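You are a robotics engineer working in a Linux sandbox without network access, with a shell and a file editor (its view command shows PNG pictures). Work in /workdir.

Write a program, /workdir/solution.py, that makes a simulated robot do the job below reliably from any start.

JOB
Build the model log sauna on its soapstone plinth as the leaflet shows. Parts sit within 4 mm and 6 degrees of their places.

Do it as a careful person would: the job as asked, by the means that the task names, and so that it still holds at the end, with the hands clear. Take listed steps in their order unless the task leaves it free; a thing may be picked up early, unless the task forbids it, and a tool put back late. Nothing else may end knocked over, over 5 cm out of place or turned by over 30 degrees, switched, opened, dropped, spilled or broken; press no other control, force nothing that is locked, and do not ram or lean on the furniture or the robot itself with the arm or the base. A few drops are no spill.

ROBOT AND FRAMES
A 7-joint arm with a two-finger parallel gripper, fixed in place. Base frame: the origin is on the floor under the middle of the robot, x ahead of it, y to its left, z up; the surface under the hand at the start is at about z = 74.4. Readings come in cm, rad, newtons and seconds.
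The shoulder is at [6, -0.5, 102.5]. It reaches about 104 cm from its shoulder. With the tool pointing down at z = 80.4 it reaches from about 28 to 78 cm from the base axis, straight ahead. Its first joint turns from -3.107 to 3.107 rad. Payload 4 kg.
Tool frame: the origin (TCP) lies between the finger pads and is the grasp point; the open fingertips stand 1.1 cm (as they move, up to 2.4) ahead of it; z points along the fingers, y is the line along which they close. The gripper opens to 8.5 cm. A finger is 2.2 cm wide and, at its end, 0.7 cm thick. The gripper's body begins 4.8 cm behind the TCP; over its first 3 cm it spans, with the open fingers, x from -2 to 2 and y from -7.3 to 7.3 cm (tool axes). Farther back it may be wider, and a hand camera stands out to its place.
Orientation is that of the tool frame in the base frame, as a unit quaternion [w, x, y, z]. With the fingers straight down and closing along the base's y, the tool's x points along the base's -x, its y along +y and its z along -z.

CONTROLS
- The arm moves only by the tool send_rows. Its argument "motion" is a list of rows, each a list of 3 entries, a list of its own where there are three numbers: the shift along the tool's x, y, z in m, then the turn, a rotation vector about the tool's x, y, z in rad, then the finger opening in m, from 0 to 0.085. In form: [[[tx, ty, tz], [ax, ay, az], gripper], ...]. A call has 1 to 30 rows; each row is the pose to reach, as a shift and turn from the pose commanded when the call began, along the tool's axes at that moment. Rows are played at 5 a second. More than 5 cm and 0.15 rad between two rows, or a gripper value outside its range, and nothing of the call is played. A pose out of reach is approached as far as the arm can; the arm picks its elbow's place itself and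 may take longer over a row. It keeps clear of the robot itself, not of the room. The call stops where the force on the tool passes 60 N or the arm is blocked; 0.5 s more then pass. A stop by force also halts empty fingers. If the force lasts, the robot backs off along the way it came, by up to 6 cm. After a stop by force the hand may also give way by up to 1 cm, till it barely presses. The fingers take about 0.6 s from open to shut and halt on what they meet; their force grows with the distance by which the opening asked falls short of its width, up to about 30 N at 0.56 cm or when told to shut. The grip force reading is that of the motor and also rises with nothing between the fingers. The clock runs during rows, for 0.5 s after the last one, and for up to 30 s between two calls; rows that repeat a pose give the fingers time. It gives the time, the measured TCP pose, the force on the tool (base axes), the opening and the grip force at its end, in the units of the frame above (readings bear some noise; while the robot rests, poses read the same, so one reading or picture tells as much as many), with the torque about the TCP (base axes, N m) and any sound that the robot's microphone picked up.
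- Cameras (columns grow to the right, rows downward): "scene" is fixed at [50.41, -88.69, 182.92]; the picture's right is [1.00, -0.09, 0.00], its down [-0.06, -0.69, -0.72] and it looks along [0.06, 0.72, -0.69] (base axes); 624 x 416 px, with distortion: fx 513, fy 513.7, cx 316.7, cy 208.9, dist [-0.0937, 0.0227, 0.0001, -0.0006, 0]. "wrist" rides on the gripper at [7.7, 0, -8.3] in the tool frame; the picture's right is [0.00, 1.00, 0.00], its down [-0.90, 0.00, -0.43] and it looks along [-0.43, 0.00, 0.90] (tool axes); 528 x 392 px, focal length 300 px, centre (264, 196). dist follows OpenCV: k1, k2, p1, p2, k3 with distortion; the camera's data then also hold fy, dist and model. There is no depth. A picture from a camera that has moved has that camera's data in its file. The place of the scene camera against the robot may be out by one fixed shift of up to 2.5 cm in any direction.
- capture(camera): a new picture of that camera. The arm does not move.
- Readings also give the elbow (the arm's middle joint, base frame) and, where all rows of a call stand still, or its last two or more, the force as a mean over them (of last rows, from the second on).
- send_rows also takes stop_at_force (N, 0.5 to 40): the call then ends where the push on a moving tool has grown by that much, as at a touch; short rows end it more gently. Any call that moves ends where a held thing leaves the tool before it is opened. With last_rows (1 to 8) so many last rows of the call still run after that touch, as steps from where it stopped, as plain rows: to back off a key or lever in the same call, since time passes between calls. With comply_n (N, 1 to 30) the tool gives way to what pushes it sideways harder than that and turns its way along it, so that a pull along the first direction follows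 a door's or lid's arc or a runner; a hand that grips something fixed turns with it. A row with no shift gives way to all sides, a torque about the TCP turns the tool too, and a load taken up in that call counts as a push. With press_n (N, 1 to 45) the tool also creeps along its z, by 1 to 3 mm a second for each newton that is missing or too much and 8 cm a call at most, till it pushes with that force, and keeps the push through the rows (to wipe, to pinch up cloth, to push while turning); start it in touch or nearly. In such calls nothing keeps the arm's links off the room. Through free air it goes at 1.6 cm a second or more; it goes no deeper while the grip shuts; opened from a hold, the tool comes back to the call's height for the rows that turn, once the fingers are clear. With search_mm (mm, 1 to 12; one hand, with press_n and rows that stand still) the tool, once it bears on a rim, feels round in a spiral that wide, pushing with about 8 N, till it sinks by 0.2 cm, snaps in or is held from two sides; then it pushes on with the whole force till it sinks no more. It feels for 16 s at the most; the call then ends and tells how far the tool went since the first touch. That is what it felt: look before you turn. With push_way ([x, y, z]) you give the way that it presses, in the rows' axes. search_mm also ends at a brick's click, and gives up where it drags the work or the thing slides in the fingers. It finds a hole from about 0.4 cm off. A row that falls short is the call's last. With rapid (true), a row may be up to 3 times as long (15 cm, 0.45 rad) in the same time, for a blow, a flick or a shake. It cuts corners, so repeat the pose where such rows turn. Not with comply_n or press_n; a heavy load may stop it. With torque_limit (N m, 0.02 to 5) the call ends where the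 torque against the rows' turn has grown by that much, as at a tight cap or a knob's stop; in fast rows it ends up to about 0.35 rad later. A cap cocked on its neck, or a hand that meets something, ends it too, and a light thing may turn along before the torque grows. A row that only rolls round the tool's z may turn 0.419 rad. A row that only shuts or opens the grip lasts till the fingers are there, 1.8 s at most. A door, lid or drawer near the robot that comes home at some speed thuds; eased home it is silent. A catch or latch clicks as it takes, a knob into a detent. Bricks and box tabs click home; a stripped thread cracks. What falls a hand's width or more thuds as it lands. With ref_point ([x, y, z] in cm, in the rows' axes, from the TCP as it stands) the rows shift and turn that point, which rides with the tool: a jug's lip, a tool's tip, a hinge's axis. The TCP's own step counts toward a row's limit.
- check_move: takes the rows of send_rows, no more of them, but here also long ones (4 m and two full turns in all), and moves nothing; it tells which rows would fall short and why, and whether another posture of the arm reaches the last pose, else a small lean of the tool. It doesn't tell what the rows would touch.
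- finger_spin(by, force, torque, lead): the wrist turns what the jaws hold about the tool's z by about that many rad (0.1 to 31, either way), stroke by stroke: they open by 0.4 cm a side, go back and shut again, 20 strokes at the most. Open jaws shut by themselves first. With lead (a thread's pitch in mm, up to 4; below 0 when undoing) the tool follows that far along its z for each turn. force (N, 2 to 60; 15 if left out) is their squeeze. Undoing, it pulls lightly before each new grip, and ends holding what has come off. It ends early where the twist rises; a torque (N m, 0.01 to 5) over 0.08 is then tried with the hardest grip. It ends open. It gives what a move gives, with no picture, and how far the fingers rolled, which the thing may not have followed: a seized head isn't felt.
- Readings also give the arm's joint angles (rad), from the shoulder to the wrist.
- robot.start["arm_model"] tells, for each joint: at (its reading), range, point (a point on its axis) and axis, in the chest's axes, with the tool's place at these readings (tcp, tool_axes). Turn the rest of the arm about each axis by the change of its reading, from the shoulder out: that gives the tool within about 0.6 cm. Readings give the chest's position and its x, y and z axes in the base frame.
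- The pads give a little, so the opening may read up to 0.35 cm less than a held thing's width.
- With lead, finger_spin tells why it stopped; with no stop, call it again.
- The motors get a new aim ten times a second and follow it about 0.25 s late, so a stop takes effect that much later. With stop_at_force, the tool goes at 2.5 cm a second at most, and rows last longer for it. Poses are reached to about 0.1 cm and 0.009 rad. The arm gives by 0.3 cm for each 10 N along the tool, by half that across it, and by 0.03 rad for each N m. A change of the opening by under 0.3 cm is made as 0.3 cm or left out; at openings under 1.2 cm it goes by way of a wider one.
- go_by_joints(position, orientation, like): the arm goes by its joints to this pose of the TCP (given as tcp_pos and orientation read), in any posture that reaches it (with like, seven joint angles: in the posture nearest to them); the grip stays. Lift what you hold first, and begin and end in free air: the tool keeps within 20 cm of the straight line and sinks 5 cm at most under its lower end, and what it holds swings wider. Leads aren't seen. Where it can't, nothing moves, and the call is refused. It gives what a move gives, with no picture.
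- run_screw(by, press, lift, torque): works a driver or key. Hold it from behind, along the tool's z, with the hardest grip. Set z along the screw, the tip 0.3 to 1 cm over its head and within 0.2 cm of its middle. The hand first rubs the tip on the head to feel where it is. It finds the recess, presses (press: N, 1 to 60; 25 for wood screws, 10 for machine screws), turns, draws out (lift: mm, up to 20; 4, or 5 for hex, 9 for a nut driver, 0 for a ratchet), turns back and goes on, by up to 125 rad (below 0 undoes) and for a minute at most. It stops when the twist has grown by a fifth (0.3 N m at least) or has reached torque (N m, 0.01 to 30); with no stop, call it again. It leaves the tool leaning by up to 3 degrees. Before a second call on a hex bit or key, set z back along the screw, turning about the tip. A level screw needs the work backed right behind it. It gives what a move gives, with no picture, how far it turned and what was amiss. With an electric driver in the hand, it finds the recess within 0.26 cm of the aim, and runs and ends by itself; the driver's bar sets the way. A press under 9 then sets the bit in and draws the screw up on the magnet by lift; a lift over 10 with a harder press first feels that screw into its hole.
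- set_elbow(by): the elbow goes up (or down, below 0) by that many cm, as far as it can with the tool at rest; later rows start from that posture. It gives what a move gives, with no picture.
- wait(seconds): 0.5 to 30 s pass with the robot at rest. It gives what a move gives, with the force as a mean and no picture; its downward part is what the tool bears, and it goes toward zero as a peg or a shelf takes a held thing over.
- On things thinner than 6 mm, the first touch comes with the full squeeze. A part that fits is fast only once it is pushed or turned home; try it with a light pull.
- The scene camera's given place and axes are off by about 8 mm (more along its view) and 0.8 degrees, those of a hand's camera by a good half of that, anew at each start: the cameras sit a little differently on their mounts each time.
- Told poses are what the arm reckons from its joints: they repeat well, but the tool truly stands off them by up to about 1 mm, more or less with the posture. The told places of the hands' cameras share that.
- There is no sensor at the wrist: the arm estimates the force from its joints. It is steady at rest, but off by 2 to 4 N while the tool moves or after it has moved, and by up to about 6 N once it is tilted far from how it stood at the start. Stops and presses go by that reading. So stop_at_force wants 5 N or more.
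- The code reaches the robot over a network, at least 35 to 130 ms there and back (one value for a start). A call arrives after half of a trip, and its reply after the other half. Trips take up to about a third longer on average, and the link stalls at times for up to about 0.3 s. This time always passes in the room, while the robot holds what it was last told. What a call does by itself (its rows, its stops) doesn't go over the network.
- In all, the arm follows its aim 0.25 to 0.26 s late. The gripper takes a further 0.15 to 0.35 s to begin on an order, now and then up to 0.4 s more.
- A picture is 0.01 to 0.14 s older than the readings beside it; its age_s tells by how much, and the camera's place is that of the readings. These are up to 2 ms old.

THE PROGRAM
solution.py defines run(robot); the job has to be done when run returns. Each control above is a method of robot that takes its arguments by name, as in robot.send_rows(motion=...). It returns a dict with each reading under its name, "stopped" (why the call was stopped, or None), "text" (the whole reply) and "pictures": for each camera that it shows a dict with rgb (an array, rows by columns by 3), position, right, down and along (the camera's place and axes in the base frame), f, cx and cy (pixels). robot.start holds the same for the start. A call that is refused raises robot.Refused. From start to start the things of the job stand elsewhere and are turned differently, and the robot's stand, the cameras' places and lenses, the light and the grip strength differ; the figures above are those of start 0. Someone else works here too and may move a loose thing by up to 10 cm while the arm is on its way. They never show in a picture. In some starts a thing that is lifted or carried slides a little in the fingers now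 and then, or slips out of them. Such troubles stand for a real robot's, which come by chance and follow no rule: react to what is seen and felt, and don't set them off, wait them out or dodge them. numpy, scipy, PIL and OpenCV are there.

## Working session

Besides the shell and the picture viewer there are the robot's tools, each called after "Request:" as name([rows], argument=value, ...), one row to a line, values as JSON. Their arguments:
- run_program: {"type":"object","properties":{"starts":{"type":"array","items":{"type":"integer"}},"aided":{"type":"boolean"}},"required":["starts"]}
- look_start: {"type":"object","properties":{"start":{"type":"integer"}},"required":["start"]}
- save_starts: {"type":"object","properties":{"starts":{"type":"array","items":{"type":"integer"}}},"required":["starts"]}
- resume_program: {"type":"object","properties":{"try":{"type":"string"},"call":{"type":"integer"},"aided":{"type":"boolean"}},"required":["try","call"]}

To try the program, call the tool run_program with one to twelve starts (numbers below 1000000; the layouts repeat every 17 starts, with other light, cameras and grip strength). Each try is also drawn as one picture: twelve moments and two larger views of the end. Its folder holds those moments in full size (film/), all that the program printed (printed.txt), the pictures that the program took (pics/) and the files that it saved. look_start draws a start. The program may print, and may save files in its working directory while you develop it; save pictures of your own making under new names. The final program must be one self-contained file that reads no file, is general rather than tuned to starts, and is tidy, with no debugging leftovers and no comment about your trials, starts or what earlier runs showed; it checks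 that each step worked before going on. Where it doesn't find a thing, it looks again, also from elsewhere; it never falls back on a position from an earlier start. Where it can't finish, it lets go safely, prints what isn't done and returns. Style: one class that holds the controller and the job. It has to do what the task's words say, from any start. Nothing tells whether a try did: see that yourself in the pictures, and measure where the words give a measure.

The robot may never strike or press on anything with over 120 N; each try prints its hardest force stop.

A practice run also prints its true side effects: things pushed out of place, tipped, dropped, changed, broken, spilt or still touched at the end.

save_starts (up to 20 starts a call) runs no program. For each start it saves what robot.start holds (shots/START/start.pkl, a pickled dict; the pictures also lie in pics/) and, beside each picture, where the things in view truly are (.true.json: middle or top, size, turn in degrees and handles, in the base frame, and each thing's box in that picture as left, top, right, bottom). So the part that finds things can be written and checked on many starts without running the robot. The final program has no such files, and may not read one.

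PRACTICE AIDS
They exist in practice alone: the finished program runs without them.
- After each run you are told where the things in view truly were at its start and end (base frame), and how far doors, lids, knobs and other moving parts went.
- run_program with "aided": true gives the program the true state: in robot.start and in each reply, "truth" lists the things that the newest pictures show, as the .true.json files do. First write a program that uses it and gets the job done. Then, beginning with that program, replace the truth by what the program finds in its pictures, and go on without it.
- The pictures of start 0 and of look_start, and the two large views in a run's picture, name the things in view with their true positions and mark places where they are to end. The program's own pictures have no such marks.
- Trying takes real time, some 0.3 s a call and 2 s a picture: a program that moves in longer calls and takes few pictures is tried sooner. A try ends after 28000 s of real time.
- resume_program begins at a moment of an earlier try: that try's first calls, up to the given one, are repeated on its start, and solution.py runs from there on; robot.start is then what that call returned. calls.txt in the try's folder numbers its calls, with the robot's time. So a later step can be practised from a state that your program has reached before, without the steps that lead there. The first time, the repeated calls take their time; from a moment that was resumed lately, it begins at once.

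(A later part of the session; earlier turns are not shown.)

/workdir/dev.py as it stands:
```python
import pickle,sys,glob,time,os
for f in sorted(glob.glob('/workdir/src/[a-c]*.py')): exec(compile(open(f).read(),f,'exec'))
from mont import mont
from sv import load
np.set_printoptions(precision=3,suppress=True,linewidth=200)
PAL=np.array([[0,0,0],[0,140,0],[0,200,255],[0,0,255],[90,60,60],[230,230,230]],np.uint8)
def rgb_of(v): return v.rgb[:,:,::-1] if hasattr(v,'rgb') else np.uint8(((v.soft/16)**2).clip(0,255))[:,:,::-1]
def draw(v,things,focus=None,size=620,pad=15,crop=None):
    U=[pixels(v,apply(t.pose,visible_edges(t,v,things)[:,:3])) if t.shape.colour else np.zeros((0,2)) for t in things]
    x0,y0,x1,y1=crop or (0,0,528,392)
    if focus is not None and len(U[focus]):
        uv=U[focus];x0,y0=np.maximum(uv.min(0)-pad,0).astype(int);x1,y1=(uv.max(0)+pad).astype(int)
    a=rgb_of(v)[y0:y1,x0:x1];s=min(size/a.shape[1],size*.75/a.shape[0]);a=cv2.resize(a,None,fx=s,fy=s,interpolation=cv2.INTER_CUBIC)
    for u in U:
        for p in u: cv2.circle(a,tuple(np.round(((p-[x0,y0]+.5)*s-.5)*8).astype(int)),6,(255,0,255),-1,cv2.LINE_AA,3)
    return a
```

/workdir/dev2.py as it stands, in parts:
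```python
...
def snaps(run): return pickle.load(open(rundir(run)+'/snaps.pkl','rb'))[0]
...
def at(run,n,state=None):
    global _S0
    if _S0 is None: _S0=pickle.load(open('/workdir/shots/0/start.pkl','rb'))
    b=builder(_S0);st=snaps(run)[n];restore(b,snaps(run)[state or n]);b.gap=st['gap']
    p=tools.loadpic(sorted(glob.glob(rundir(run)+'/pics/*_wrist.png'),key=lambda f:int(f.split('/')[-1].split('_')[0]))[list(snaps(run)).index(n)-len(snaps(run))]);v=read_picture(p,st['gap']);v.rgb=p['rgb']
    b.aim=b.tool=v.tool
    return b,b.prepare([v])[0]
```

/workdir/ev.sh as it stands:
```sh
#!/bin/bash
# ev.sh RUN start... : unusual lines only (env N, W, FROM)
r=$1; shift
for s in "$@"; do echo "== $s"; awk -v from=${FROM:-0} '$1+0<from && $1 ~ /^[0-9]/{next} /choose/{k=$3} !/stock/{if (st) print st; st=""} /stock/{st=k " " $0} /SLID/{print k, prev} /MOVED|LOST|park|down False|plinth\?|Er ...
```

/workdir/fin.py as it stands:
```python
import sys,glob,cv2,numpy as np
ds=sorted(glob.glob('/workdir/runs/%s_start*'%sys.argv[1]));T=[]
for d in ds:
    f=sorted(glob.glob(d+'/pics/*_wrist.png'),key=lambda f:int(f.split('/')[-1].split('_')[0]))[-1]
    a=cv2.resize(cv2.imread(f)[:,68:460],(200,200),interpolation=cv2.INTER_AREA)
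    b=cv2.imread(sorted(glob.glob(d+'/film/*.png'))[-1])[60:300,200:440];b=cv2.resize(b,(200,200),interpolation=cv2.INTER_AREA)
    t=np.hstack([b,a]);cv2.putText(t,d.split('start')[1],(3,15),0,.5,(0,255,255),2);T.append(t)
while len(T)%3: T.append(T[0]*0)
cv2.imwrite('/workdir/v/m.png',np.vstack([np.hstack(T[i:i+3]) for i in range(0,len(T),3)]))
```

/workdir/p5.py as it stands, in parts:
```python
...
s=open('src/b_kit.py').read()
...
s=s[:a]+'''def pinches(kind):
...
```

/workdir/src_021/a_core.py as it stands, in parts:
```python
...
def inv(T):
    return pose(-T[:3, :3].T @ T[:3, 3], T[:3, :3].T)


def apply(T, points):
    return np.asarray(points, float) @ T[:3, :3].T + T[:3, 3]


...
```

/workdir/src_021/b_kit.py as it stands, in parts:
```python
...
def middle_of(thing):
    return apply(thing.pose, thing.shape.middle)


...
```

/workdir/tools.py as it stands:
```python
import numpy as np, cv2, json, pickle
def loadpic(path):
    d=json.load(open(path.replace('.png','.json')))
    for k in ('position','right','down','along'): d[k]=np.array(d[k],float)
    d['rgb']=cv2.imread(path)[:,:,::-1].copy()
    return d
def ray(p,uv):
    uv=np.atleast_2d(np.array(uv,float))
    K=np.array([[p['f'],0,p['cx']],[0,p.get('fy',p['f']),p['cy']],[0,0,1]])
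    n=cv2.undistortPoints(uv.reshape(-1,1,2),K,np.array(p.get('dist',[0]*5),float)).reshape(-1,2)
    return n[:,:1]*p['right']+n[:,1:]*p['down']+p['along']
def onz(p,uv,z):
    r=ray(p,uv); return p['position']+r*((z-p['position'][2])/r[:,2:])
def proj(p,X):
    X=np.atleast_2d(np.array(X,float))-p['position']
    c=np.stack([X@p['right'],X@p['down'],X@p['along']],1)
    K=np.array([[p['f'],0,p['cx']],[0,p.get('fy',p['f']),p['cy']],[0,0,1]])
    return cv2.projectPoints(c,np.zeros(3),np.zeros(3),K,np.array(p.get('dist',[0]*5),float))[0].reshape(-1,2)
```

Request:
run_program(starts=[210,211,212,213,214,215,216,217,218,219,220,221])

```text
start 210: the program ran to its end; ended at 1318 s after 674 calls; force stops 0; side effects: none; picture: runs/023_start210/film.png
truly, at the start (base frame, cm): soapstone plinth middle [46.4, 34.4, 76.3], turned 43.0 degrees; short log middle [-1.6, 56.2, 76.2], turned 162.0 degrees; short log middle [13.9, 40.2, 76.2], turned -48.0 degrees; short log middle [9.0, 57.0, 76.2], turned -38.0 degrees; short log middle [19.4, 45.2, 76.2], turned -43.0 degrees; short log middle [11.6, 61.8, 76.2], turned 139.0 degrees; short log middle [26.2, 51.1, 76.2], turned -49.0 degrees; long log middle [24.5, 61.1, 76.2], turned 129.0 degrees; long log middle [44.6, 78.3, 76.2], turned -71.0 degrees; long log middle [24.6, 67.3, 76.2], turned -43.0 degrees; long log middle [30.7, 71.7, 76.2], turned -20.0 degrees; stub log middle [38.0, 50.7, 76.2], turned -116.0 degrees; stub log middle [44.2, 50.0, 76.2], turned 52.0 degrees; stub log middle [29.0, 36.3, 76.2], turned -106.0 degrees; stub log middle [54.3, 52.2, 76.2], turned 124.0 degrees; log gable middle [43.8, 16.8, 77.9], turned -39.0 degrees
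truly, at the end (base frame, cm): soapstone plinth middle [46.4, 34.4, 76.3], turned 43.0 degrees; short log middle [51.3, 39.2, 82.8], turned -46.0 degrees; short log middle [41.3, 29.8, 77.7], turned -47.0 degrees; short log middle [51.2, 39.2, 80.2], turned -47.0 degrees; short log middle [51.2, 39.2, 77.7], turned -47.0 degrees; short log middle [41.4, 29.8, 82.8], turned 133.0 degrees; short log middle [41.3, 29.8, 80.2], turned -47.0 degrees; long log middle [43.2, 37.8, 78.9], turned 43.0 degrees; long log middle [43.2, 37.8, 81.5], turned -137.0 degrees; stub log middle [45.0, 27.1, 78.9], turned -137.0 degrees; stub log middle [53.7, 35.3, 78.9], turned 43.0 degrees; red model door middle [49.3, 31.2, 79.6], turned -137.0 degrees; dark model roof middle [46.3, 34.5, 89.0], turned 43.0 degrees; model chimney middle [46.3, 34.5, 94.2], turned 43.0 degrees
The sauna is built.
built 20 calls 674 real 1111 cpu 100 lost 1

start 211: the program ran to its end; ended at 1387 s after 714 calls; force stops 0; side effects: none; picture: runs/023_start211/film.png
truly, at the start (base frame, cm): soapstone plinth middle [48.3, 36.8, 75.8], turned -41.0 degrees; short log middle [11.1, 46.2, 75.7], turned 136.0 degrees; short log middle [16.5, 47.5, 75.7], turned -41.0 degrees; short log middle [14.0, 54.4, 75.7], turned -42.0 degrees; short log middle [26.6, 43.0, 75.7], turned -42.0 degrees; short log middle [17.6, 56.6, 75.7], turned -44.0 degrees; short log middle [30.9, 47.2, 75.7], turned -40.0 degrees; long log middle [22.5, 60.1, 75.7], turned -42.0 degrees; long log middle [30.1, 58.6, 75.7], turned -43.0 degrees; long log middle [27.1, 67.7, 75.7], turned -45.0 degrees; long log middle [34.7, 67.9, 75.7], turned -49.0 degrees; stub log middle [38.4, 20.7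, 75.7], turned 131.0 degrees; stub log middle [45.4, 54.4, 75.7], turned 45.0 degrees; stub log middle [63.7, 42.6, 75.7], turned -87.0 degrees; stub log middle [47.9, 73.9, 75.7], turned -89.0 degrees; log gable middle [43.9, 24.0, 77.4], turned 148.0 degrees
truly, at the end (base frame, cm): soapstone plinth middle [48.3, 36.8, 75.8], turned -41.0 degrees; short log middle [43.3, 41.5, 82.3], turned 49.0 degrees; short log middle [53.5, 32.5, 79.7], turned 49.0 degrees; short log middle [53.5, 32.5, 77.2], turned -131.0 degrees; short log middle [43.3, 41.5, 79.7], turned 49.0 degrees; short log middle [43.3, 41.5, 77.2], turned 49.0 degrees; long log middle [51.4, 40.4, 83.6], turned 139.0 degrees; long log middle [45.4, 33.6, 83.6], turned 139.0 degrees; long log middle [51.4, 40.4, 78.5], turned -41.0 degrees; long log middle [51.4, 40.4, 81.0], turned -42.0 degrees; stub log middle [41.0, 37.5, 81.0], turned 138.0 degrees; stub log middle [41.0, 37.5, 78.5], turned 139.0 degrees; red model door middle [45.4, 33.6, 79.1], turned -41.0 degrees; dark model roof middle [48.4, 36.9, 88.6], turned 139.0 degrees; model chimney middle [48.5, 36.9, 93.8], turned 49.0 degrees
The sauna is built.
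built 20 calls 714 real 1225 cpu 134 lost 3

start 212: the program ran to its end; ended at 929 s after 475 calls; force stops 0; side effects: none; picture: runs/023_start212/film.png
truly, at the start (base frame, cm): soapstone plinth middle [55.6, 14.5, 75.3], turned -53.0 degrees; short log middle [19.4, 38.2, 75.2], turned -53.0 degrees; short log middle [36.1, 18.6, 75.2], turned 122.0 degrees; short log middle [19.5, 45.6, 75.2], turned 135.0 degrees; short log middle [38.2, 26.2, 75.2], turned 130.0 degrees; short log middle [28.0, 42.9, 75.2], turned -49.0 degrees; short log middle [63.5, 39.8, 75.2], turned -46.0 degrees; long log middle [35.4, 40.2, 75.2], turned -54.0 degrees; long log middle [31.3, 55.7, 75.2], turned -59.0 degrees; long log middle [41.7, 50.7, 75.2], turned -53.0 degrees; long log middle [46.8, 53.0, 75.2], turned -47.0 degrees; stub log middle [71.1, 25.9, 75.2], turned -30.0 degrees; stub log middle [66.9, 20.7, 75.2], turned 163.0 degrees; stub log middle [56.2, 38.4, 75.2], turned -17.0 degrees; stub log middle [52.2, 58.5, 75.2], turned 83.0 degrees; log gable middle [62.0, -7.7, 76.9], turned 151.0 degrees
truly, at the end (base frame, cm): soapstone plinth middle [55.6, 14.5, 75.3], turned -53.0 degrees; short log middle [51.7, 20.1, 79.2], turned 37.0 degrees; short log middle [51.7, 20.2, 76.7], turned -143.0 degrees; short log middle [51.6, 20.1, 81.8], turned -143.0 degrees; long log middle [52.1, 11.9, 83.1], turned 127.0 degrees; long log middle [59.3, 17.4, 83.1], turned 127.0 degrees; long log middle [59.3, 17.4, 80.5], turned 127.0 degrees; long log middle [59.4, 17.4, 77.9], turned 127.0 degrees; stub log middle [48.6, 16.7, 80.5], turned 127.0 degrees; stub log middle [48.6, 16.7, 77.9], turned 127.0 degrees; log gable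 middle [51.6, 20.1, 86.1], turned 37.0 degrees; dark model roof middle [55.8, 14.6, 88.0], turned -53.0 degrees; model chimney middle [55.8, 14.7, 93.2], turned 37.0 degrees
The sauna is built.
built 20 calls 475 real 848 cpu 67 lost 0

start 213: the program ran to its end; ended at 771 s after 412 calls; force stops 0; side effects: none; picture: runs/023_start213/film.png
truly, at the start (base frame, cm): soapstone plinth middle [50.7, 33.0, 75.9], turned -48.0 degrees; short log middle [6.7, 56.8, 75.8], turned 152.0 degrees; short log middle [29.2, 35.0, 75.8], turned -44.0 degrees; short log middle [13.3, 59.6, 75.8], turned 143.0 degrees; short log middle [29.5, 40.7, 75.8], turned -46.0 degrees; short log middle [16.2, 44.0, 75.8], turned -47.0 degrees; short log middle [31.8, 44.2, 75.8], turned -48.0 degrees; long log middle [28.4, 57.1, 75.8], turned -44.0 degrees; long log middle [28.9, 62.8, 75.8], turned -50.0 degrees; long log middle [26.0, 74.8, 75.8], turned 125.0 degrees; long log middle [48.4, 69.5, 75.8], turned 115.0 degrees; stub log middle [48.1, 54.7, 75.8], turned 37.0 degrees; stub log middle [47.0, 17.2, 75.8], turned -174.0 degrees; stub log middle [54.0, 53.5, 75.8], turned 60.0 degrees; stub log middle [61.7, 45.6, 75.8], turned -97.0 degrees; log gable middle [68.6, 9.1, 77.5], turned 133.0 degrees
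truly, at the end (base frame, cm): soapstone plinth middle [50.7, 33.0, 75.9], turned -48.0 degrees; short log middle [55.4, 28.1, 77.2], turned 42.0 degrees; short log middle [55.4, 28.1, 79.8], turned 42.0 degrees; short log middle [46.4, 38.2, 79.8], turned 41.0 degrees; short log middle [55.5, 28.1, 82.4], turned 42.0 degrees; short log middle [46.4, 38.3, 77.2], turned 42.0 degrees; short log middle [46.4, 38.2, 82.4], turned 42.0 degrees; long log middle [54.3, 36.2, 81.1], turned -48.0 degrees; long log middle [54.3, 36.2, 78.5], turned -48.0 degrees; long log middle [54.3, 36.2, 83.7], turned 132.0 degrees; long log middle [47.6, 30.2, 83.7], turned -48.0 degrees; stub log middle [43.7, 34.6, 81.1], turned 131.0 degrees; stub log middle [51.5, 25.8, 78.5], turned -48.0 degrees; stub log middle [51.5, 25.7, 81.1], turned -48.0 degrees; stub log middle [43.6, 34.6, 78.5], turned 132.0 degrees; log gable middle [55.4, 28.1, 86.6], turned -138.0 degrees
The sauna is built.
built 20 calls 412 real 698 cpu 44 lost 0

start 214: the program ran to its end; ended at 780 s after 425 calls; force stops 0; side effects: none; picture: runs/023_start214/film.png
truly, at the start (base frame, cm): soapstone plinth middle [53.9, 25.9, 75.5], turned -43.0 degrees; short log middle [9.1, 47.3, 75.5], turned 123.0 degrees; short log middle [33.7, 22.1, 75.5], turned 135.0 degrees; short log middle [15.5, 49.9, 75.5], turned -51.0 degrees; short log middle [28.7, 35.5, 75.5], turned -37.0 degrees; short log middle [21.7, 50.1, 75.5], turned -45.0 degrees; short log middle [69.0, 33.6, 75.5], turned 131.0 degrees; long log middle [28.7, 49.6, 75.5], turned -39.0 degrees; long log middle [34.2, 52.9, 75.5], turned -48.0 degrees; long log middle [36.1, 57.3, 75.5], turned -43.0 degrees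; long log middle [42.4, 60.8, 75.5], turned 141.0 degrees; stub log middle [39.3, 34.8, 75.5], turned 135.0 degrees; stub log middle [44.3, 39.3, 75.5], turned -36.0 degrees; stub log middle [49.6, 48.8, 75.5], turned 48.0 degrees; stub log middle [65.3, 30.7, 75.5], turned 126.0 degrees; log gable middle [74.2, -4.6, 77.1], turned -139.0 degrees
truly, at the end (base frame, cm): soapstone plinth middle [53.9, 25.9, 75.5], turned -43.0 degrees; short log middle [59.0, 21.4, 82.1], turned 47.0 degrees; short log middle [59.0, 21.5, 76.9], turned -133.0 degrees; short log middle [59.0, 21.4, 79.5], turned 46.0 degrees; long log middle [57.2, 29.4, 80.8], turned -44.0 degrees; long log middle [57.2, 29.3, 83.3], turned -43.0 degrees; long log middle [51.0, 22.8, 83.3], turned -43.0 degrees; long log middle [57.1, 29.4, 78.2], turned -44.0 degrees; stub log middle [55.2, 18.8, 78.2], turned -43.0 degrees; stub log middle [55.2, 18.8, 80.8], turned -44.0 degrees; log gable middle [59.0, 21.4, 86.3], turned -133.0 degrees; dark model roof middle [54.0, 26.1, 88.3], turned 137.0 degrees; model chimney middle [54.0, 26.0, 93.5], turned -43.0 degrees
The sauna is built.
built 20 calls 425 real 719 cpu 51 lost 0

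start 215: the program ran to its end; ended at 961 s after 487 calls; force stops 0; side effects: none; picture: runs/023_start215/film.png
truly, at the start (base frame, cm): soapstone plinth middle [35.0, 41.2, 74.9], turned 33.0 degrees; short log middle [-13.2, 55.2, 74.8], turned -51.0 degrees; short log middle [4.2, 42.7, 74.8], turned -40.0 degrees; short log middle [-4.5, 56.2, 74.8], turned -34.0 degrees; short log middle [8.4, 44.8, 74.8], turned -42.0 degrees; short log middle [-1.4, 60.1, 74.8], turned -47.0 degrees; short log middle [11.8, 47.0, 74.8], turned -40.0 degrees; long log middle [4.1, 62.2, 74.8], turned -46.0 degrees; long log middle [5.4, 68.5, 74.8], turned -39.0 degrees; long log middle [8.4, 72.7, 74.8], turned -42.0 degrees; long log middle [25.6, 77.1, 74.8], turned 67.0 degrees; stub log middle [25.2, 56.4, 74.8], turned -52.0 degrees; stub log middle [28.8, 62.7, 74.8], turned 175.0 degrees; stub log middle [20.0, 30.5, 74.8], turned -176.0 degrees; stub log middle [14.1, 79.0, 74.8], turned 10.0 degrees; log gable middle [31.2, 20.2, 76.5], turned -65.0 degrees
truly, at the end (base frame, cm): soapstone plinth middle [35.0, 41.2, 74.9], turned 33.0 degrees; short log middle [40.5, 45.2, 76.2], turned -57.0 degrees; short log middle [40.5, 45.1, 78.8], turned 123.0 degrees; short log middle [29.1, 37.7, 76.2], turned 123.0 degrees; short log middle [40.5, 45.2, 81.4], turned 123.0 degrees; short log middle [29.1, 37.7, 78.8], turned 123.0 degrees; short log middle [29.2, 37.7, 81.4], turned 123.0 degrees; long log middle [32.4, 45.2, 80.1], turned -147.0 degrees; long log middle [32.4, 45.2, 77.5], turned -147.0 degrees; long log middle [37.3, 37.7, 82.7], turned 33.0 degrees; stub log middle [32.3, 34.5, 80.1], turned -147.0 degrees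; stub log middle [32.3, 34.5, 77.5], turned -147.0 degrees; dark model roof middle [34.8, 41.4, 87.6], turned -147.0 degrees; model chimney middle [34.7, 41.5, 92.8], turned -147.0 degrees; log sauna leaflet middle [53.9, 62.7, 86.8], turned -44.0 degrees
The sauna is built.
built 20 calls 487 real 887 cpu 97 lost 0

start 216: the program ran to its end; ended at 856 s after 439 calls; force stops 0; side effects: none; picture: runs/023_start216/film.png
truly, at the start (base frame, cm): soapstone plinth middle [46.4, 36.2, 75.1], turned -39.0 degrees; short log middle [5.6, 51.4, 75.0], turned -40.0 degrees; short log middle [22.2, 37.8, 75.0], turned -36.0 degrees; short log middle [10.9, 53.0, 75.0], turned -39.0 degrees; short log middle [37.1, 54.1, 75.0], turned -125.0 degrees; short log middle [10.5, 60.0, 75.0], turned -55.0 degrees; short log middle [41.7, 19.3, 75.0], turned -41.0 degrees; long log middle [20.0, 58.5, 75.0], turned -39.0 degrees; long log middle [23.9, 60.3, 75.0], turned -39.0 degrees; long log middle [25.8, 63.3, 75.0], turned -41.0 degrees; long log middle [35.5, 79.8, 75.0], turned 52.0 degrees; stub log middle [29.1, 42.4, 75.0], turned -65.0 degrees; stub log middle [33.6, 29.8, 75.0], turned 16.0 degrees; stub log middle [49.9, 50.8, 75.0], turned 168.0 degrees; stub log middle [62.8, 42.4, 75.0], turned -150.0 degrees; log gable middle [75.8, 3.6, 76.7], turned 142.0 degrees
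truly, at the end (base frame, cm): soapstone plinth middle [46.4, 36.2, 75.1], turned -39.0 degrees; short log middle [51.8, 32.1, 79.0], turned -130.0 degrees; short log middle [41.3, 40.8, 79.0], turned 51.0 degrees; short log middle [51.7, 32.1, 76.5], turned -129.0 degrees; short log middle [41.2, 40.8, 81.6], turned -129.0 degrees; short log middle [41.3, 40.8, 76.5], turned 51.0 degrees; long log middle [49.4, 39.9, 80.3], turned -39.0 degrees; long log middle [43.6, 32.9, 82.9], turned -39.0 degrees; long log middle [49.4, 39.9, 82.9], turned 141.0 degrees; long log middle [49.4, 40.0, 77.7], turned -39.0 degrees; stub log middle [39.1, 36.7, 77.7], turned 140.0 degrees; stub log middle [39.1, 36.8, 80.3], turned 141.0 degrees; log gable middle [41.3, 40.7, 85.9], turned 51.0 degrees; red model door middle [43.7, 33.0, 78.4], turned -40.0 degrees; dark model roof middle [46.5, 36.4, 87.8], turned -39.0 degrees; model chimney middle [46.5, 36.5, 93.0], turned -39.0 degrees
The sauna is built.
built 20 calls 439 real 861 cpu 140 lost 0

start 217: the program ran to its end; ended at 1309 s after 686 calls; force stops 0; side effects: none; picture: runs/023_start217/film.png
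truly, at the start (base frame, cm): soapstone plinth middle [49.1, 28.0, 76.2], turned -50.0 degrees; short log middle [7.4, 56.3, 76.1], turned 120.0 degrees; short log middle [28.2, 46.5, 76.1], turned -47.0 degrees; short log middle [20.7, 69.6, 76.1], turned -148.0 degrees; short log middle [38.9, 17.8, 76.1], turned -47.0 degrees; short log middle [41.4, 71.4, 76.1], turned 141.0 degrees; short log middle [24.8, 37.4, 76.1], turned 97.0 degrees; long log middle [26.3, 56.6, 76.1], turned -45.0 degrees; long log middle [29.6, 59.3, 76.1], turned -50.0 degrees; long log middle [34.2, 63.0, 76.1], turned -55.0 degrees; long log middle [36.2, 67.2, 76.1], turned -52.0 degrees; stub log middle [39.9, 44.9, 76.1], turned -44.0 degrees; stub log middle [43.6, 51.6, 76.1], turned -172.0 degrees; stub log middle [15.3, 54.6, 76.1], turned -54.0 degrees; stub log middle [54.4, 45.7, 76.1], turned 66.0 degrees; log gable middle [58.6, 9.6, 77.8], turned -79.0 degrees
truly, at the end (base frame, cm): soapstone plinth middle [49.1, 28.0, 76.2], turned -50.0 degrees; short log middle [44.9, 33.4, 80.1], turned 40.0 degrees; short log middle [44.9, 33.4, 82.7], turned -140.0 degrees; short log middle [53.6, 23.0, 80.1], turned -140.0 degrees; short log middle [44.8, 33.4, 77.5], turned 40.0 degrees; short log middle [53.6, 23.0, 82.7], turned -140.0 degrees; short log middle [53.6, 23.0, 77.5], turned 40.0 degrees; long log middle [52.7, 31.1, 78.8], turned -50.0 degrees; long log middle [52.7, 31.1, 81.4], turned -50.0 degrees; long log middle [52.7, 31.1, 84.0], turned -50.0 degrees; long log middle [45.8, 25.3, 84.0], turned 130.0 degrees; stub log middle [49.6, 20.8, 78.8], turned -50.0 degrees; stub log middle [42.0, 29.8, 78.8], turned 130.0 degrees; stub log middle [49.6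, 20.8, 81.4], turned -49.0 degrees; stub log middle [42.0, 29.8, 81.4], turned 130.0 degrees; log gable middle [53.6, 23.0, 86.9], turned -140.0 degrees
The sauna is built.
built 20 calls 686 real 1115 cpu 89 lost 3

start 218: the program ran to its end; ended at 815 s after 460 calls; force stops 0; side effects: none; picture: runs/023_start218/film.png
truly, at the start (base frame, cm): soapstone plinth middle [54.0, 29.8, 74.3], turned -48.0 degrees; short log middle [13.7, 52.0, 74.3], turned 140.0 degrees; short log middle [25.3, 38.8, 74.3], turned -35.0 degrees; short log middle [20.5, 52.2, 74.3], turned 136.0 degrees; short log middle [32.8, 38.6, 74.3], turned -45.0 degrees; short log middle [23.4, 54.9, 74.3], turned -43.0 degrees; short log middle [37.0, 28.4, 74.3], turned -45.0 degrees; long log middle [23.7, 61.5, 74.3], turned 128.0 degrees; long log middle [31.8, 60.6, 74.3], turned -46.0 degrees; long log middle [38.4, 60.5, 74.3], turned -40.0 degrees; long log middle [40.8, 65.8, 74.3], turned -46.0 degrees; stub log middle [64.2, 37.9, 74.3], turned 166.0 degrees; stub log middle [39.8, 41.4, 74.3], turned 29.0 degrees; stub log middle [50.6, 51.4, 74.3], turned 68.0 degrees; stub log middle [41.6, 77.3, 74.3], turned 27.0 degrees; log gable middle [64.6, 12.0, 75.9], turned -40.0 degrees
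truly, at the end (base frame, cm): soapstone plinth middle [54.0, 29.8, 74.3], turned -48.0 degrees; short log middle [49.7, 35.0, 75.7], turned 42.0 degrees; short log middle [49.6, 35.0, 80.9], turned 42.0 degrees; short log middle [49.7, 35.0, 78.3], turned -138.0 degrees; long log middle [57.6, 33.0, 77.0], turned 132.0 degrees; long log middle [57.5, 33.0, 82.1], turned 132.0 degrees; long log middle [57.5, 33.0, 79.6], turned -48.0 degrees; long log middle [50.9, 27.0, 82.1], turned -48.0 degrees; stub log middle [47.0, 31.3, 77.0], turned 131.0 degrees; stub log middle [46.9, 31.4, 79.6], turned 132.0 degrees; log gable middle [49.6, 35.0, 85.1], turned 42.0 degrees; dark model roof middle [54.2, 30.0, 87.1], turned -48.0 degrees; model chimney middle [54.2, 29.9, 92.3], turned -48.0 degrees
The sauna is built.
built 20 calls 460 real 742 cpu 45 lost 0

start 219: the program ran to its end; ended at 850 s after 446 calls; force stops 0; side effects: none; picture: runs/023_start219/film.png
truly, at the start (base frame, cm): soapstone plinth middle [40.2, 35.6, 75.9], turned -38.0 degrees; short log middle [-3.7, 63.0, 75.8], turned -134.0 degrees; short log middle [16.5, 35.1, 75.8], turned -45.0 degrees; short log middle [0.1, 51.1, 75.8], turned -51.0 degrees; short log middle [15.3, 43.6, 75.8], turned -46.0 degrees; short log middle [4.8, 57.5, 75.8], turned -27.0 degrees; short log middle [22.0, 44.6, 75.8], turned -36.0 degrees; long log middle [25.0, 76.8, 75.8], turned 145.0 degrees; long log middle [21.9, 54.4, 75.8], turned -52.0 degrees; long log middle [21.3, 62.8, 75.8], turned 137.0 degrees; long log middle [20.5, 71.4, 75.8], turned -33.0 degrees; stub log middle [35.3, 21.7, 75.8], turned -27.0 degrees; stub log middle [26.1, 27.5, 75.8], turned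 -26.0 degrees; stub log middle [50.7, 51.2, 75.8], turned 151.0 degrees; stub log middle [53.7, 30.3, 75.8], turned 53.0 degrees; log gable middle [50.0, 15.9, 77.5], turned 135.0 degrees
truly, at the end (base frame, cm): soapstone plinth middle [40.2, 35.6, 75.9], turned -38.0 degrees; short log middle [35.0, 40.0, 77.3], turned -128.0 degrees; short log middle [35.0, 40.1, 82.4], turned 52.0 degrees; short log middle [35.0, 40.1, 79.8], turned -128.0 degrees; long log middle [37.6, 32.3, 83.7], turned -38.0 degrees; long log middle [43.1, 39.4, 78.6], turned 142.0 degrees; long log middle [43.1, 39.4, 81.1], turned 142.0 degrees; long log middle [43.1, 39.4, 83.7], turned -38.0 degrees; stub log middle [32.9, 36.0, 81.1], turned 142.0 degrees; stub log middle [32.9, 36.0, 78.6], turned 142.0 degrees; log gable middle [35.0, 40.1, 86.7], turned 52.0 degrees; dark model roof middle [40.3, 35.9, 88.6], turned 142.0 degrees; model chimney middle [40.3, 35.9, 93.9], turned 142.0 degrees
The sauna is built.
built 20 calls 446 real 765 cpu 55 lost 0

start 220: the program ran to its end; ended at 788 s after 418 calls; force stops 0; side effects: none; picture: runs/023_start220/film.png
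truly, at the start (base frame, cm): soapstone plinth middle [55.3, 27.1, 74.7], turned -45.0 degrees; short log middle [18.0, 41.0, 74.6], turned 154.0 degrees; short log middle [31.1, 29.3, 74.6], turned -49.0 degrees; short log middle [17.0, 50.5, 74.6], turned -37.0 degrees; short log middle [32.8, 33.7, 74.6], turned -44.0 degrees; short log middle [24.0, 49.1, 74.6], turned -44.0 degrees; short log middle [36.3, 35.5, 74.6], turned -47.0 degrees; long log middle [31.1, 48.7, 74.6], turned -39.0 degrees; long log middle [30.6, 57.7, 74.6], turned -49.0 degrees; long log middle [35.8, 59.9, 74.6], turned -41.0 degrees; long log middle [39.6, 73.1, 74.6], turned -74.0 degrees; stub log middle [30.8, 23.7, 74.6], turned -47.0 degrees; stub log middle [45.0, 40.9, 74.6], turned -73.0 degrees; stub log middle [54.0, 65.7, 74.6], turned 177.0 degrees; stub log middle [49.6, 44.4, 74.6], turned 135.0 degrees; log gable middle [43.0, 19.0, 76.3], turned -42.0 degrees
truly, at the end (base frame, cm): soapstone plinth middle [55.3, 27.1, 74.7], turned -45.0 degrees; short log middle [50.7, 32.1, 76.0], turned -135.0 degrees; short log middle [60.3, 22.5, 78.6], turned 45.0 degrees; short log middle [60.3, 22.5, 76.0], turned 45.0 degrees; short log middle [50.8, 32.1, 81.2], turned -136.0 degrees; short log middle [50.7, 32.2, 78.6], turned 44.0 degrees; long log middle [58.7, 30.5, 79.9], turned 135.0 degrees; long log middle [58.8, 30.5, 82.5], turned 135.0 degrees; long log middle [58.7, 30.5, 77.3], turned 135.0 degrees; long log middle [52.3, 24.1, 82.5], turned -45.0 degrees; stub log middle [48.1, 28.3, 79.9], turned 135.0 degrees; stub log middle [56.5, 19.9, 77.3], turned -45.0 degrees; stub log middle [48.2, 28.4, 77.3], turned 135.0 degrees; log gable middle [50.8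, 32.2, 85.4], turned -135.0 degrees; red model door middle [52.3, 24.1, 78.0], turned -46.0 degrees; dark model roof middle [55.7, 27.2, 87.4], turned 135.0 degrees
The sauna is built.
built 20 calls 418 real 746 cpu 55 lost 0

start 221: the program ran to its end; ended at 806 s after 458 calls; force stops 0; side effects: none; picture: runs/023_start221/film.png
truly, at the start (base frame, cm): soapstone plinth middle [55.6, 7.4, 75.7], turned -51.0 degrees; short log middle [21.9, 27.5, 75.6], turned -43.0 degrees; short log middle [33.1, 15.6, 75.6], turned -53.0 degrees; short log middle [23.3, 31.6, 75.6], turned -41.0 degrees; short log middle [40.1, 20.8, 75.6], turned -34.0 degrees; short log middle [30.2, 33.1, 75.6], turned -50.0 degrees; short log middle [62.0, 34.6, 75.6], turned -51.0 degrees; long log middle [35.3, 36.6, 75.6], turned -48.0 degrees; long log middle [35.4, 42.2, 75.6], turned -44.0 degrees; long log middle [41.2, 42.4, 75.6], turned -39.0 degrees; long log middle [42.6, 47.5, 75.6], turned -42.0 degrees; stub log middle [59.1, 30.4, 75.6], turned -34.0 degrees; stub log middle [47.2, 59.6, 75.6], turned -138.0 degrees; stub log middle [55.7, 50.0, 75.6], turned -14.0 degrees; stub log middle [66.8, 22.1, 75.6], turned 33.0 degrees; log gable middle [93.1, -23.2, 77.3], turned -108.0 degrees
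truly, at the end (base frame, cm): soapstone plinth middle [55.6, 7.4, 75.7], turned -51.0 degrees; short log middle [51.5, 12.9, 82.2], turned 38.0 degrees; short log middle [60.0, 2.3, 77.1], turned -141.0 degrees; short log middle [51.5, 12.9, 79.6], turned -141.0 degrees; short log middle [51.5, 12.9, 77.1], turned 39.0 degrees; long log middle [59.2, 10.3, 83.5], turned -52.0 degrees; long log middle [52.2, 4.8, 83.5], turned 128.0 degrees; long log middle [59.3, 10.4, 80.9], turned -52.0 degrees; long log middle [59.2, 10.4, 78.3], turned -52.0 degrees; stub log middle [48.5, 9.4, 80.9], turned 128.0 degrees; stub log middle [48.6, 9.4, 78.3], turned 129.0 degrees; log gable middle [51.5, 12.8, 86.5], turned 39.0 degrees; dark model roof middle [55.8, 7.5, 88.4], turned 129.0 degrees; model chimney middle [55.7, 7.6, 93.6], turned 129.0 degrees
The sauna is built.
built 20 calls 458 real 735 cpu 46 lost 0
```

```bash
cd /workdir; N=14 ./ev.sh 023 210 211 212 213 214 215 216 217 218 219 220 221 | grep -v SLID | grep -v " hold " | cut -c1-100; grep -h "placed roof" runs/023_*/trace.txt | tr '\n' ';'; python3 fin.py 023
```

```text
== 210
 58 stock 27 []
stove 71 down False [ 0.07 -0.03 0.66] 0.24 [-0.5 0.5 0.1]
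stove 72 seat 0.66 [-0.09 0.09 0.65] [0. 0. 0.]
stove 74 down False [ 0. -0.02 0.68] 0.25 [0.3 2.6 -1.9]
stove 75 seat 0.65 [0.03 0.07 0.63] [0.04 0. 0. ]
short 197 down False [ 0.05 -0.06 0.09] 0.37 [-0.4 2.9 0.9]
stub 229 down False [-0.08 0.02 0.09] 0.19 [-1.6 0.4 1.7]
long 259 LOST long log [24.58 67.25 82.35] 0.58
long 308 stock 24 ['long log' [22.01 65.3  75.88] [0. 1. 0.]]
long 317 park [37.66 62.42 74.98] [0. 0. 1.]
short 365 confirm short log 0.47 0.04 0.0 [ 0. 0. 28. 0. 0. 0.]
long 389 park [37.05 62.73 74.98] [0. 0. 1.]
== 211
 44 stock 21 []
short 176 LOST short log [10.97 46.23 81.9 ] 0.6
short 213 stock 18 ['short log' [11.39 46.62 75.42] [0. 1. 0.]]
stub 272 park [22.37 51.46 74.52] [0. 0. 1.]
short 325 park [21.48 51.74 74.52] [0. 0. 1.]
short 362 park [ 3.24 61.32 81.52] [1. 0. 0.]
short 380 park [ 1.99 61.88 81.52] [1. 0. 0.]
short 397 park [ 6.49 62. 74.52] [0. 0. 1.]
short 407 NOTE posture
short 417 LOST short log [22.06 58.68 83.76] 0.6
short 456 stock 19 ['short log' [14.1  57.  75.42] [0. 1. 0.]]
short 464 park [ 7.15 62.63 81.52] [-1. 0. -0.]
== 212
 48 stock 23 []
short 198 MOVED
short 201 NOTE missed
short 241 stock 20 []
short 241 NOTE posture
roof 440 placed roof 0.48 0.08 0.2
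roof 440 NOTE second look
chimney 460 down False [-0.03 0.03 1.09] 0.21 [0.9 0.3 1.9]
chimney 461 seat 1.09 [-0.05 -0. 1.08] [0. 0. 0.]
chimney 463 down False [-0.03 -0.04 1.1 ] 0.24 [1.7 -0.8 1.6]
chimney 464 seat 1.08 [ 0.09 -0.04 1.07] [0.08 0. 0. ]
== 213
 47 stock 22 []
long 311 park [38.19 62.19 74.55] [0. 0. 1.]
== 214
 44 stock 21 []
stove 54 park [59.97 1.53 74.26] [0. 0. 1.]
== 215
 47 stock 23 []
 47 NOTE posture
short 114 MOVED
short 117 NOTE missed
short 161 stock 21 []
stub 293 park [19.91 56.3 73.57] [0. 0. 1.]
gable 444 NOTE posture
== 216
 44 stock 21 []
long 299 park [21.26 55.97 73.83] [0. 0. 1.]
roof 391 park [67.1 24.96 73.83] [0. 0. 1.]
== 217
 46 stock 22 []
stove 56 LOST stove [52.59 22.76 84.23] 1.57
stove 83 stock 14 miss {'stove': 1} extra {} []
stove 98 NOTE hunt stove plinth 7 [55.17 24.16 77.92] [0.98 0.18 0.08] [0.16 0.7 ]
stove 107 NOTE top [0.3 0.05]
stove 116 park [62.03 34.84 74.82] [0. 0. 1.]
stove 128 NOTE audit 0 []
short 177 down False [0.01 0.02 1.09] 0.40 [-0.3 -1.9 1.9]
short 178 seat 0.58 [-0. -0.01 -0.2 ] [0. 0. 0.]
short 364 park [29.59 57.33 74.82] [0. 0. 1.]
long 401 LOST long log [40.32 56.43 84.57] 0.57
== 218
 44 stock 21 miss {} extra {'lump': 1} ['lump' [117.12 14.51 73.07] [0. 0. 1.]]
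 44 NOTE posture
stub 126 NOTE no room
stub 127 park [38.26 43.32 73.07] [0. 0. 1.]
stub 251 park [35.16 45.46 73.07] [0. 0. 1.]
roof 407 park [75.32 9.77 73.07] [0. 0. 1.]
chimney 449 down False [0.03 0.03 0.91] 0.22 [0.9 0.4 0.0]
chimney 450 seat 0.88 [ 0.03 -0.04 0.88] [0. 0. 0.]
== 219
 64 stock 30 []
stove 76 down False [0.09 0.03 0.1 ] 0.25 [0.5 -0.8 0.5]
long 337 park [22.88 67.93 74.64] [0. 0. 1.]
roof 419 placed roof 0.44 0.10 0.1
roof 419 NOTE second look
roof 425 placed roof 0.62 0.22 0.1
== 220
 44 stock 21 []
stub 230 park [47.36 56.47 73.35] [0. 0. 1.]
== 221
 46 stock 22 []
 46 NOTE posture
stove 56 park [75.15 10.98 74.39] [0. 0. 1.]
gable 370 park [ 74.74 -13.31 74.39] [0. 0. 1.]
gable 384 down False [ 0.02 -0.05 0.54] 0.74 [0.4 0.1 1.8]
chimney 436 down False [0.01 0.03 0.91] 0.17 [0.7 -1.7 0.3]
chimney 437 seat 0.90 [ 0.02 -0.01 0.9 ] [0. 0. 0.]
chimney 439 down False [-0. -0.04 0.96] 0.17 [0.3 -1.5 1.1]
chimney 440 seat 0.95 [-0.11 0.04 0.95] [-0.12 0. 0. ]
chimney 442 down False [-0.03 -0.06 0.95] 0.17 [0.6 -1.5 2.2]
chimney 443 seat 0.94 [0.12 0.07 0.94] [0.12 0.04 0. ]
chimney 446 down False [-0. -0.01 0.99] 0.17 [0.4 -1.7 2.6]
chimney 447 seat 0.96 [-0.09 -0.14 0.96] [-0.08 -0.12 0. ]
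 615   placed roof 0.50 0.10 0.2; 693   placed roof 0.59 0.08 0.1; 440   placed roof 0.48 0.08 0.2; 446   placed roof 0.71 0.15 0.2; 393   placed roof 0.73 0.04 0.1; 404   placed roof 0.55 0.03 0.4; 464   placed roof 0.50 0.06 0.1; 402   placed roof 0.89 0.04 0.2; 420   placed roof 0.81 0.04 0.1; 667   placed roof 0.61 0.05 0.1; 419   placed roof 0.77 0.03 0.1; 438   placed roof 0.58 0.04 0.1; 419   placed roof 0.44 0.10 0.1; 425   placed roof 0.62 0.22 0.1; 399   placed roof 0.70 0.20 0.1; 425   placed roof 0.69 0.14 0.0;
```

View /workdir/v/m.png

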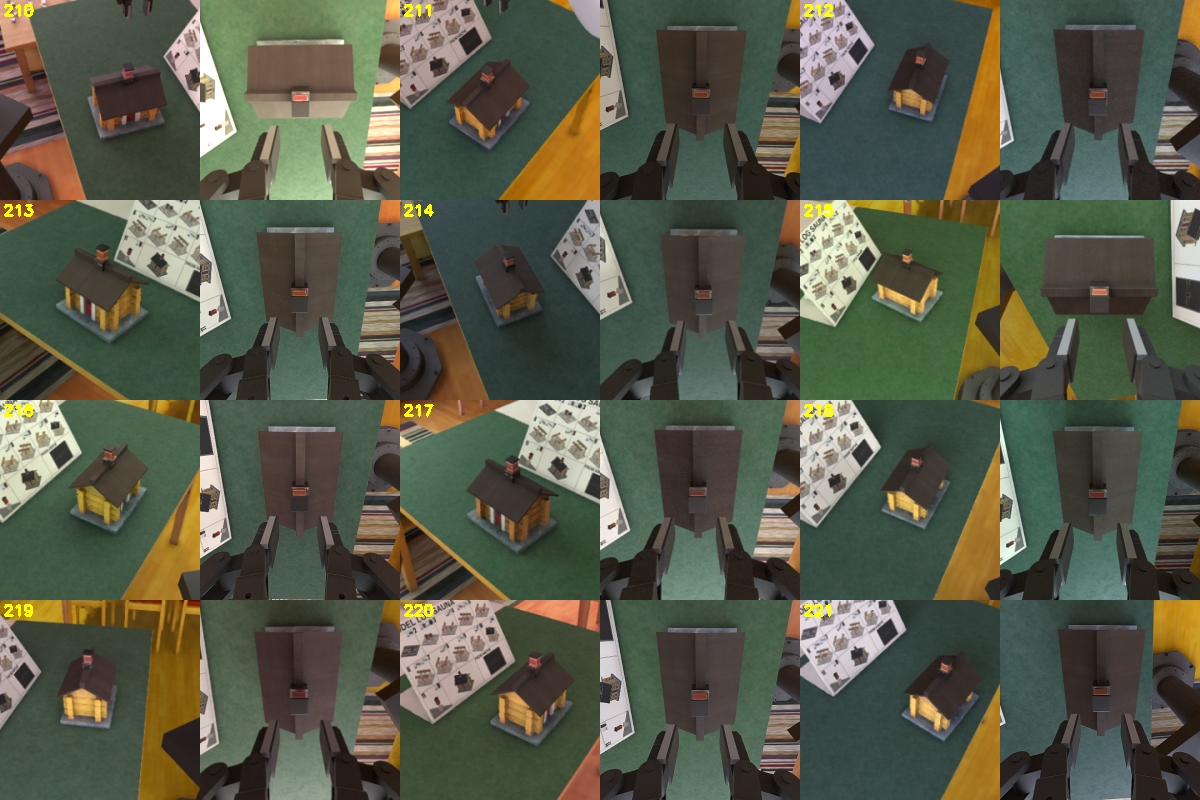

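```bash
cd /workdir && cat > t40.py <<'E'
from dev2 import *
import sys
tiles={'door':[],'stove':[],'chimney':[]}
for run in ['023_start213','023_start210','023_start217']:
    S=snaps(run);ns=list(S)
    first=next(n for n in ns if len(S[n]['loose'])>15)
    b,_=at(run,first)
    for kind in tiles:
        t=[t for t in b.loose if t.kind==kind][0];m=middle_of(t);c=[]
        for n in ns:
            if n>first+(25 if kind!='stove' else 3): break
            cam=S[n]['told']@b.mount_error;s=apply(inv(cam),m)
            if s[2]<3: continue
            uv=s[:2]/s[2]*300+(264,196)
            if not(30<uv[0]<498 and 30<uv[1]<300): continue
            d=apply(inv(t.pose),cam[:3,3])-t.shape.middle;r=np.linalg.norm(d);c.append((n,d/r,r,uv))
        for ax in ([(0,1,0),(0,-1,0)] if kind=='door' else [(0,1,0),(0,-1,0),(1,0,0),(-1,0,0)] if kind=='stove' else []):
            n,d,r,uv=max(c,key=lambda k:k[1]@ax/k[2]);v=at(run,n,first)[1];h=int(1500/r)
            im=cv2.getRectSubPix(np.ascontiguousarray(v.rgb),(2*h,2*h),tuple(map(float,uv)));im=cv2.resize(im,(200,200),interpolation=cv2.INTER_CUBIC)
            im=np.uint8(255*(im/255.)**.7);cv2.putText(im,'%s %s %.1f'%(run[-3:],ax[:2],d@ax),(2,12),0,.45,(255,255,0),1);tiles[kind].append(im)
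L=tiles['door']+tiles['stove']
cv2.imwrite('v/m.png',np.vstack([np.hstack(L[i:i+6]) for i in range(0,18,6)])[...,::-1])
E
python3 t40.py; ls v | head -50
```

```text
m.png
m0.png
m1.png
m2.png
ma.png
s0.png
s1.png
s2.png
s3.pngTraceback (most recent call last):
  File "/workdir/t40.py", line 9, in <module>
    t=[t for t in b.loose if t.kind==kind][0];m=middle_of(t);c=[]
      ~~~~~~~~~~~~~~~~~~~~~~~~~~~~~~~~~~~~^^^
IndexError: list index out of range
```

View /workdir/v/m.png

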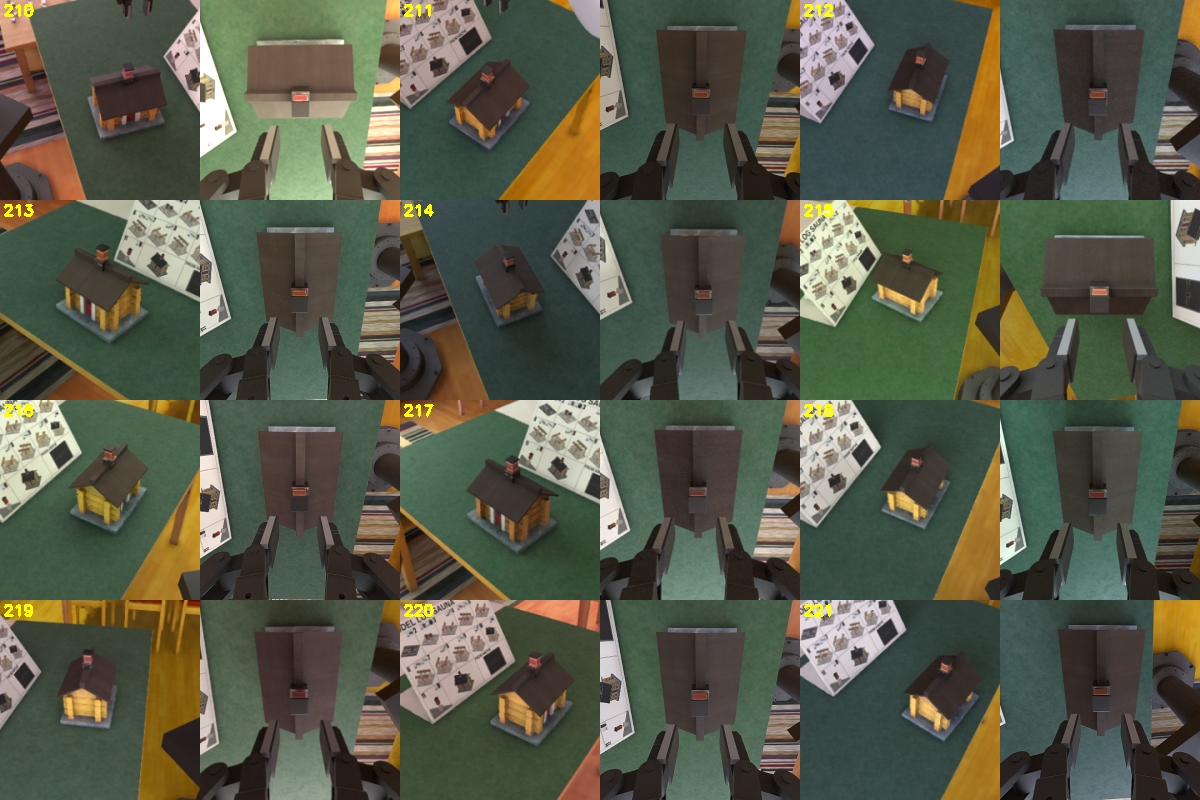

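```bash
cd /workdir && sed -i "s/if len(S\[n\]\['loose'\])>15/if any(p[0]=='door' for p in S[n]['loose'])/" t40.py && python3 t40.py
```

```text
(no output)
```

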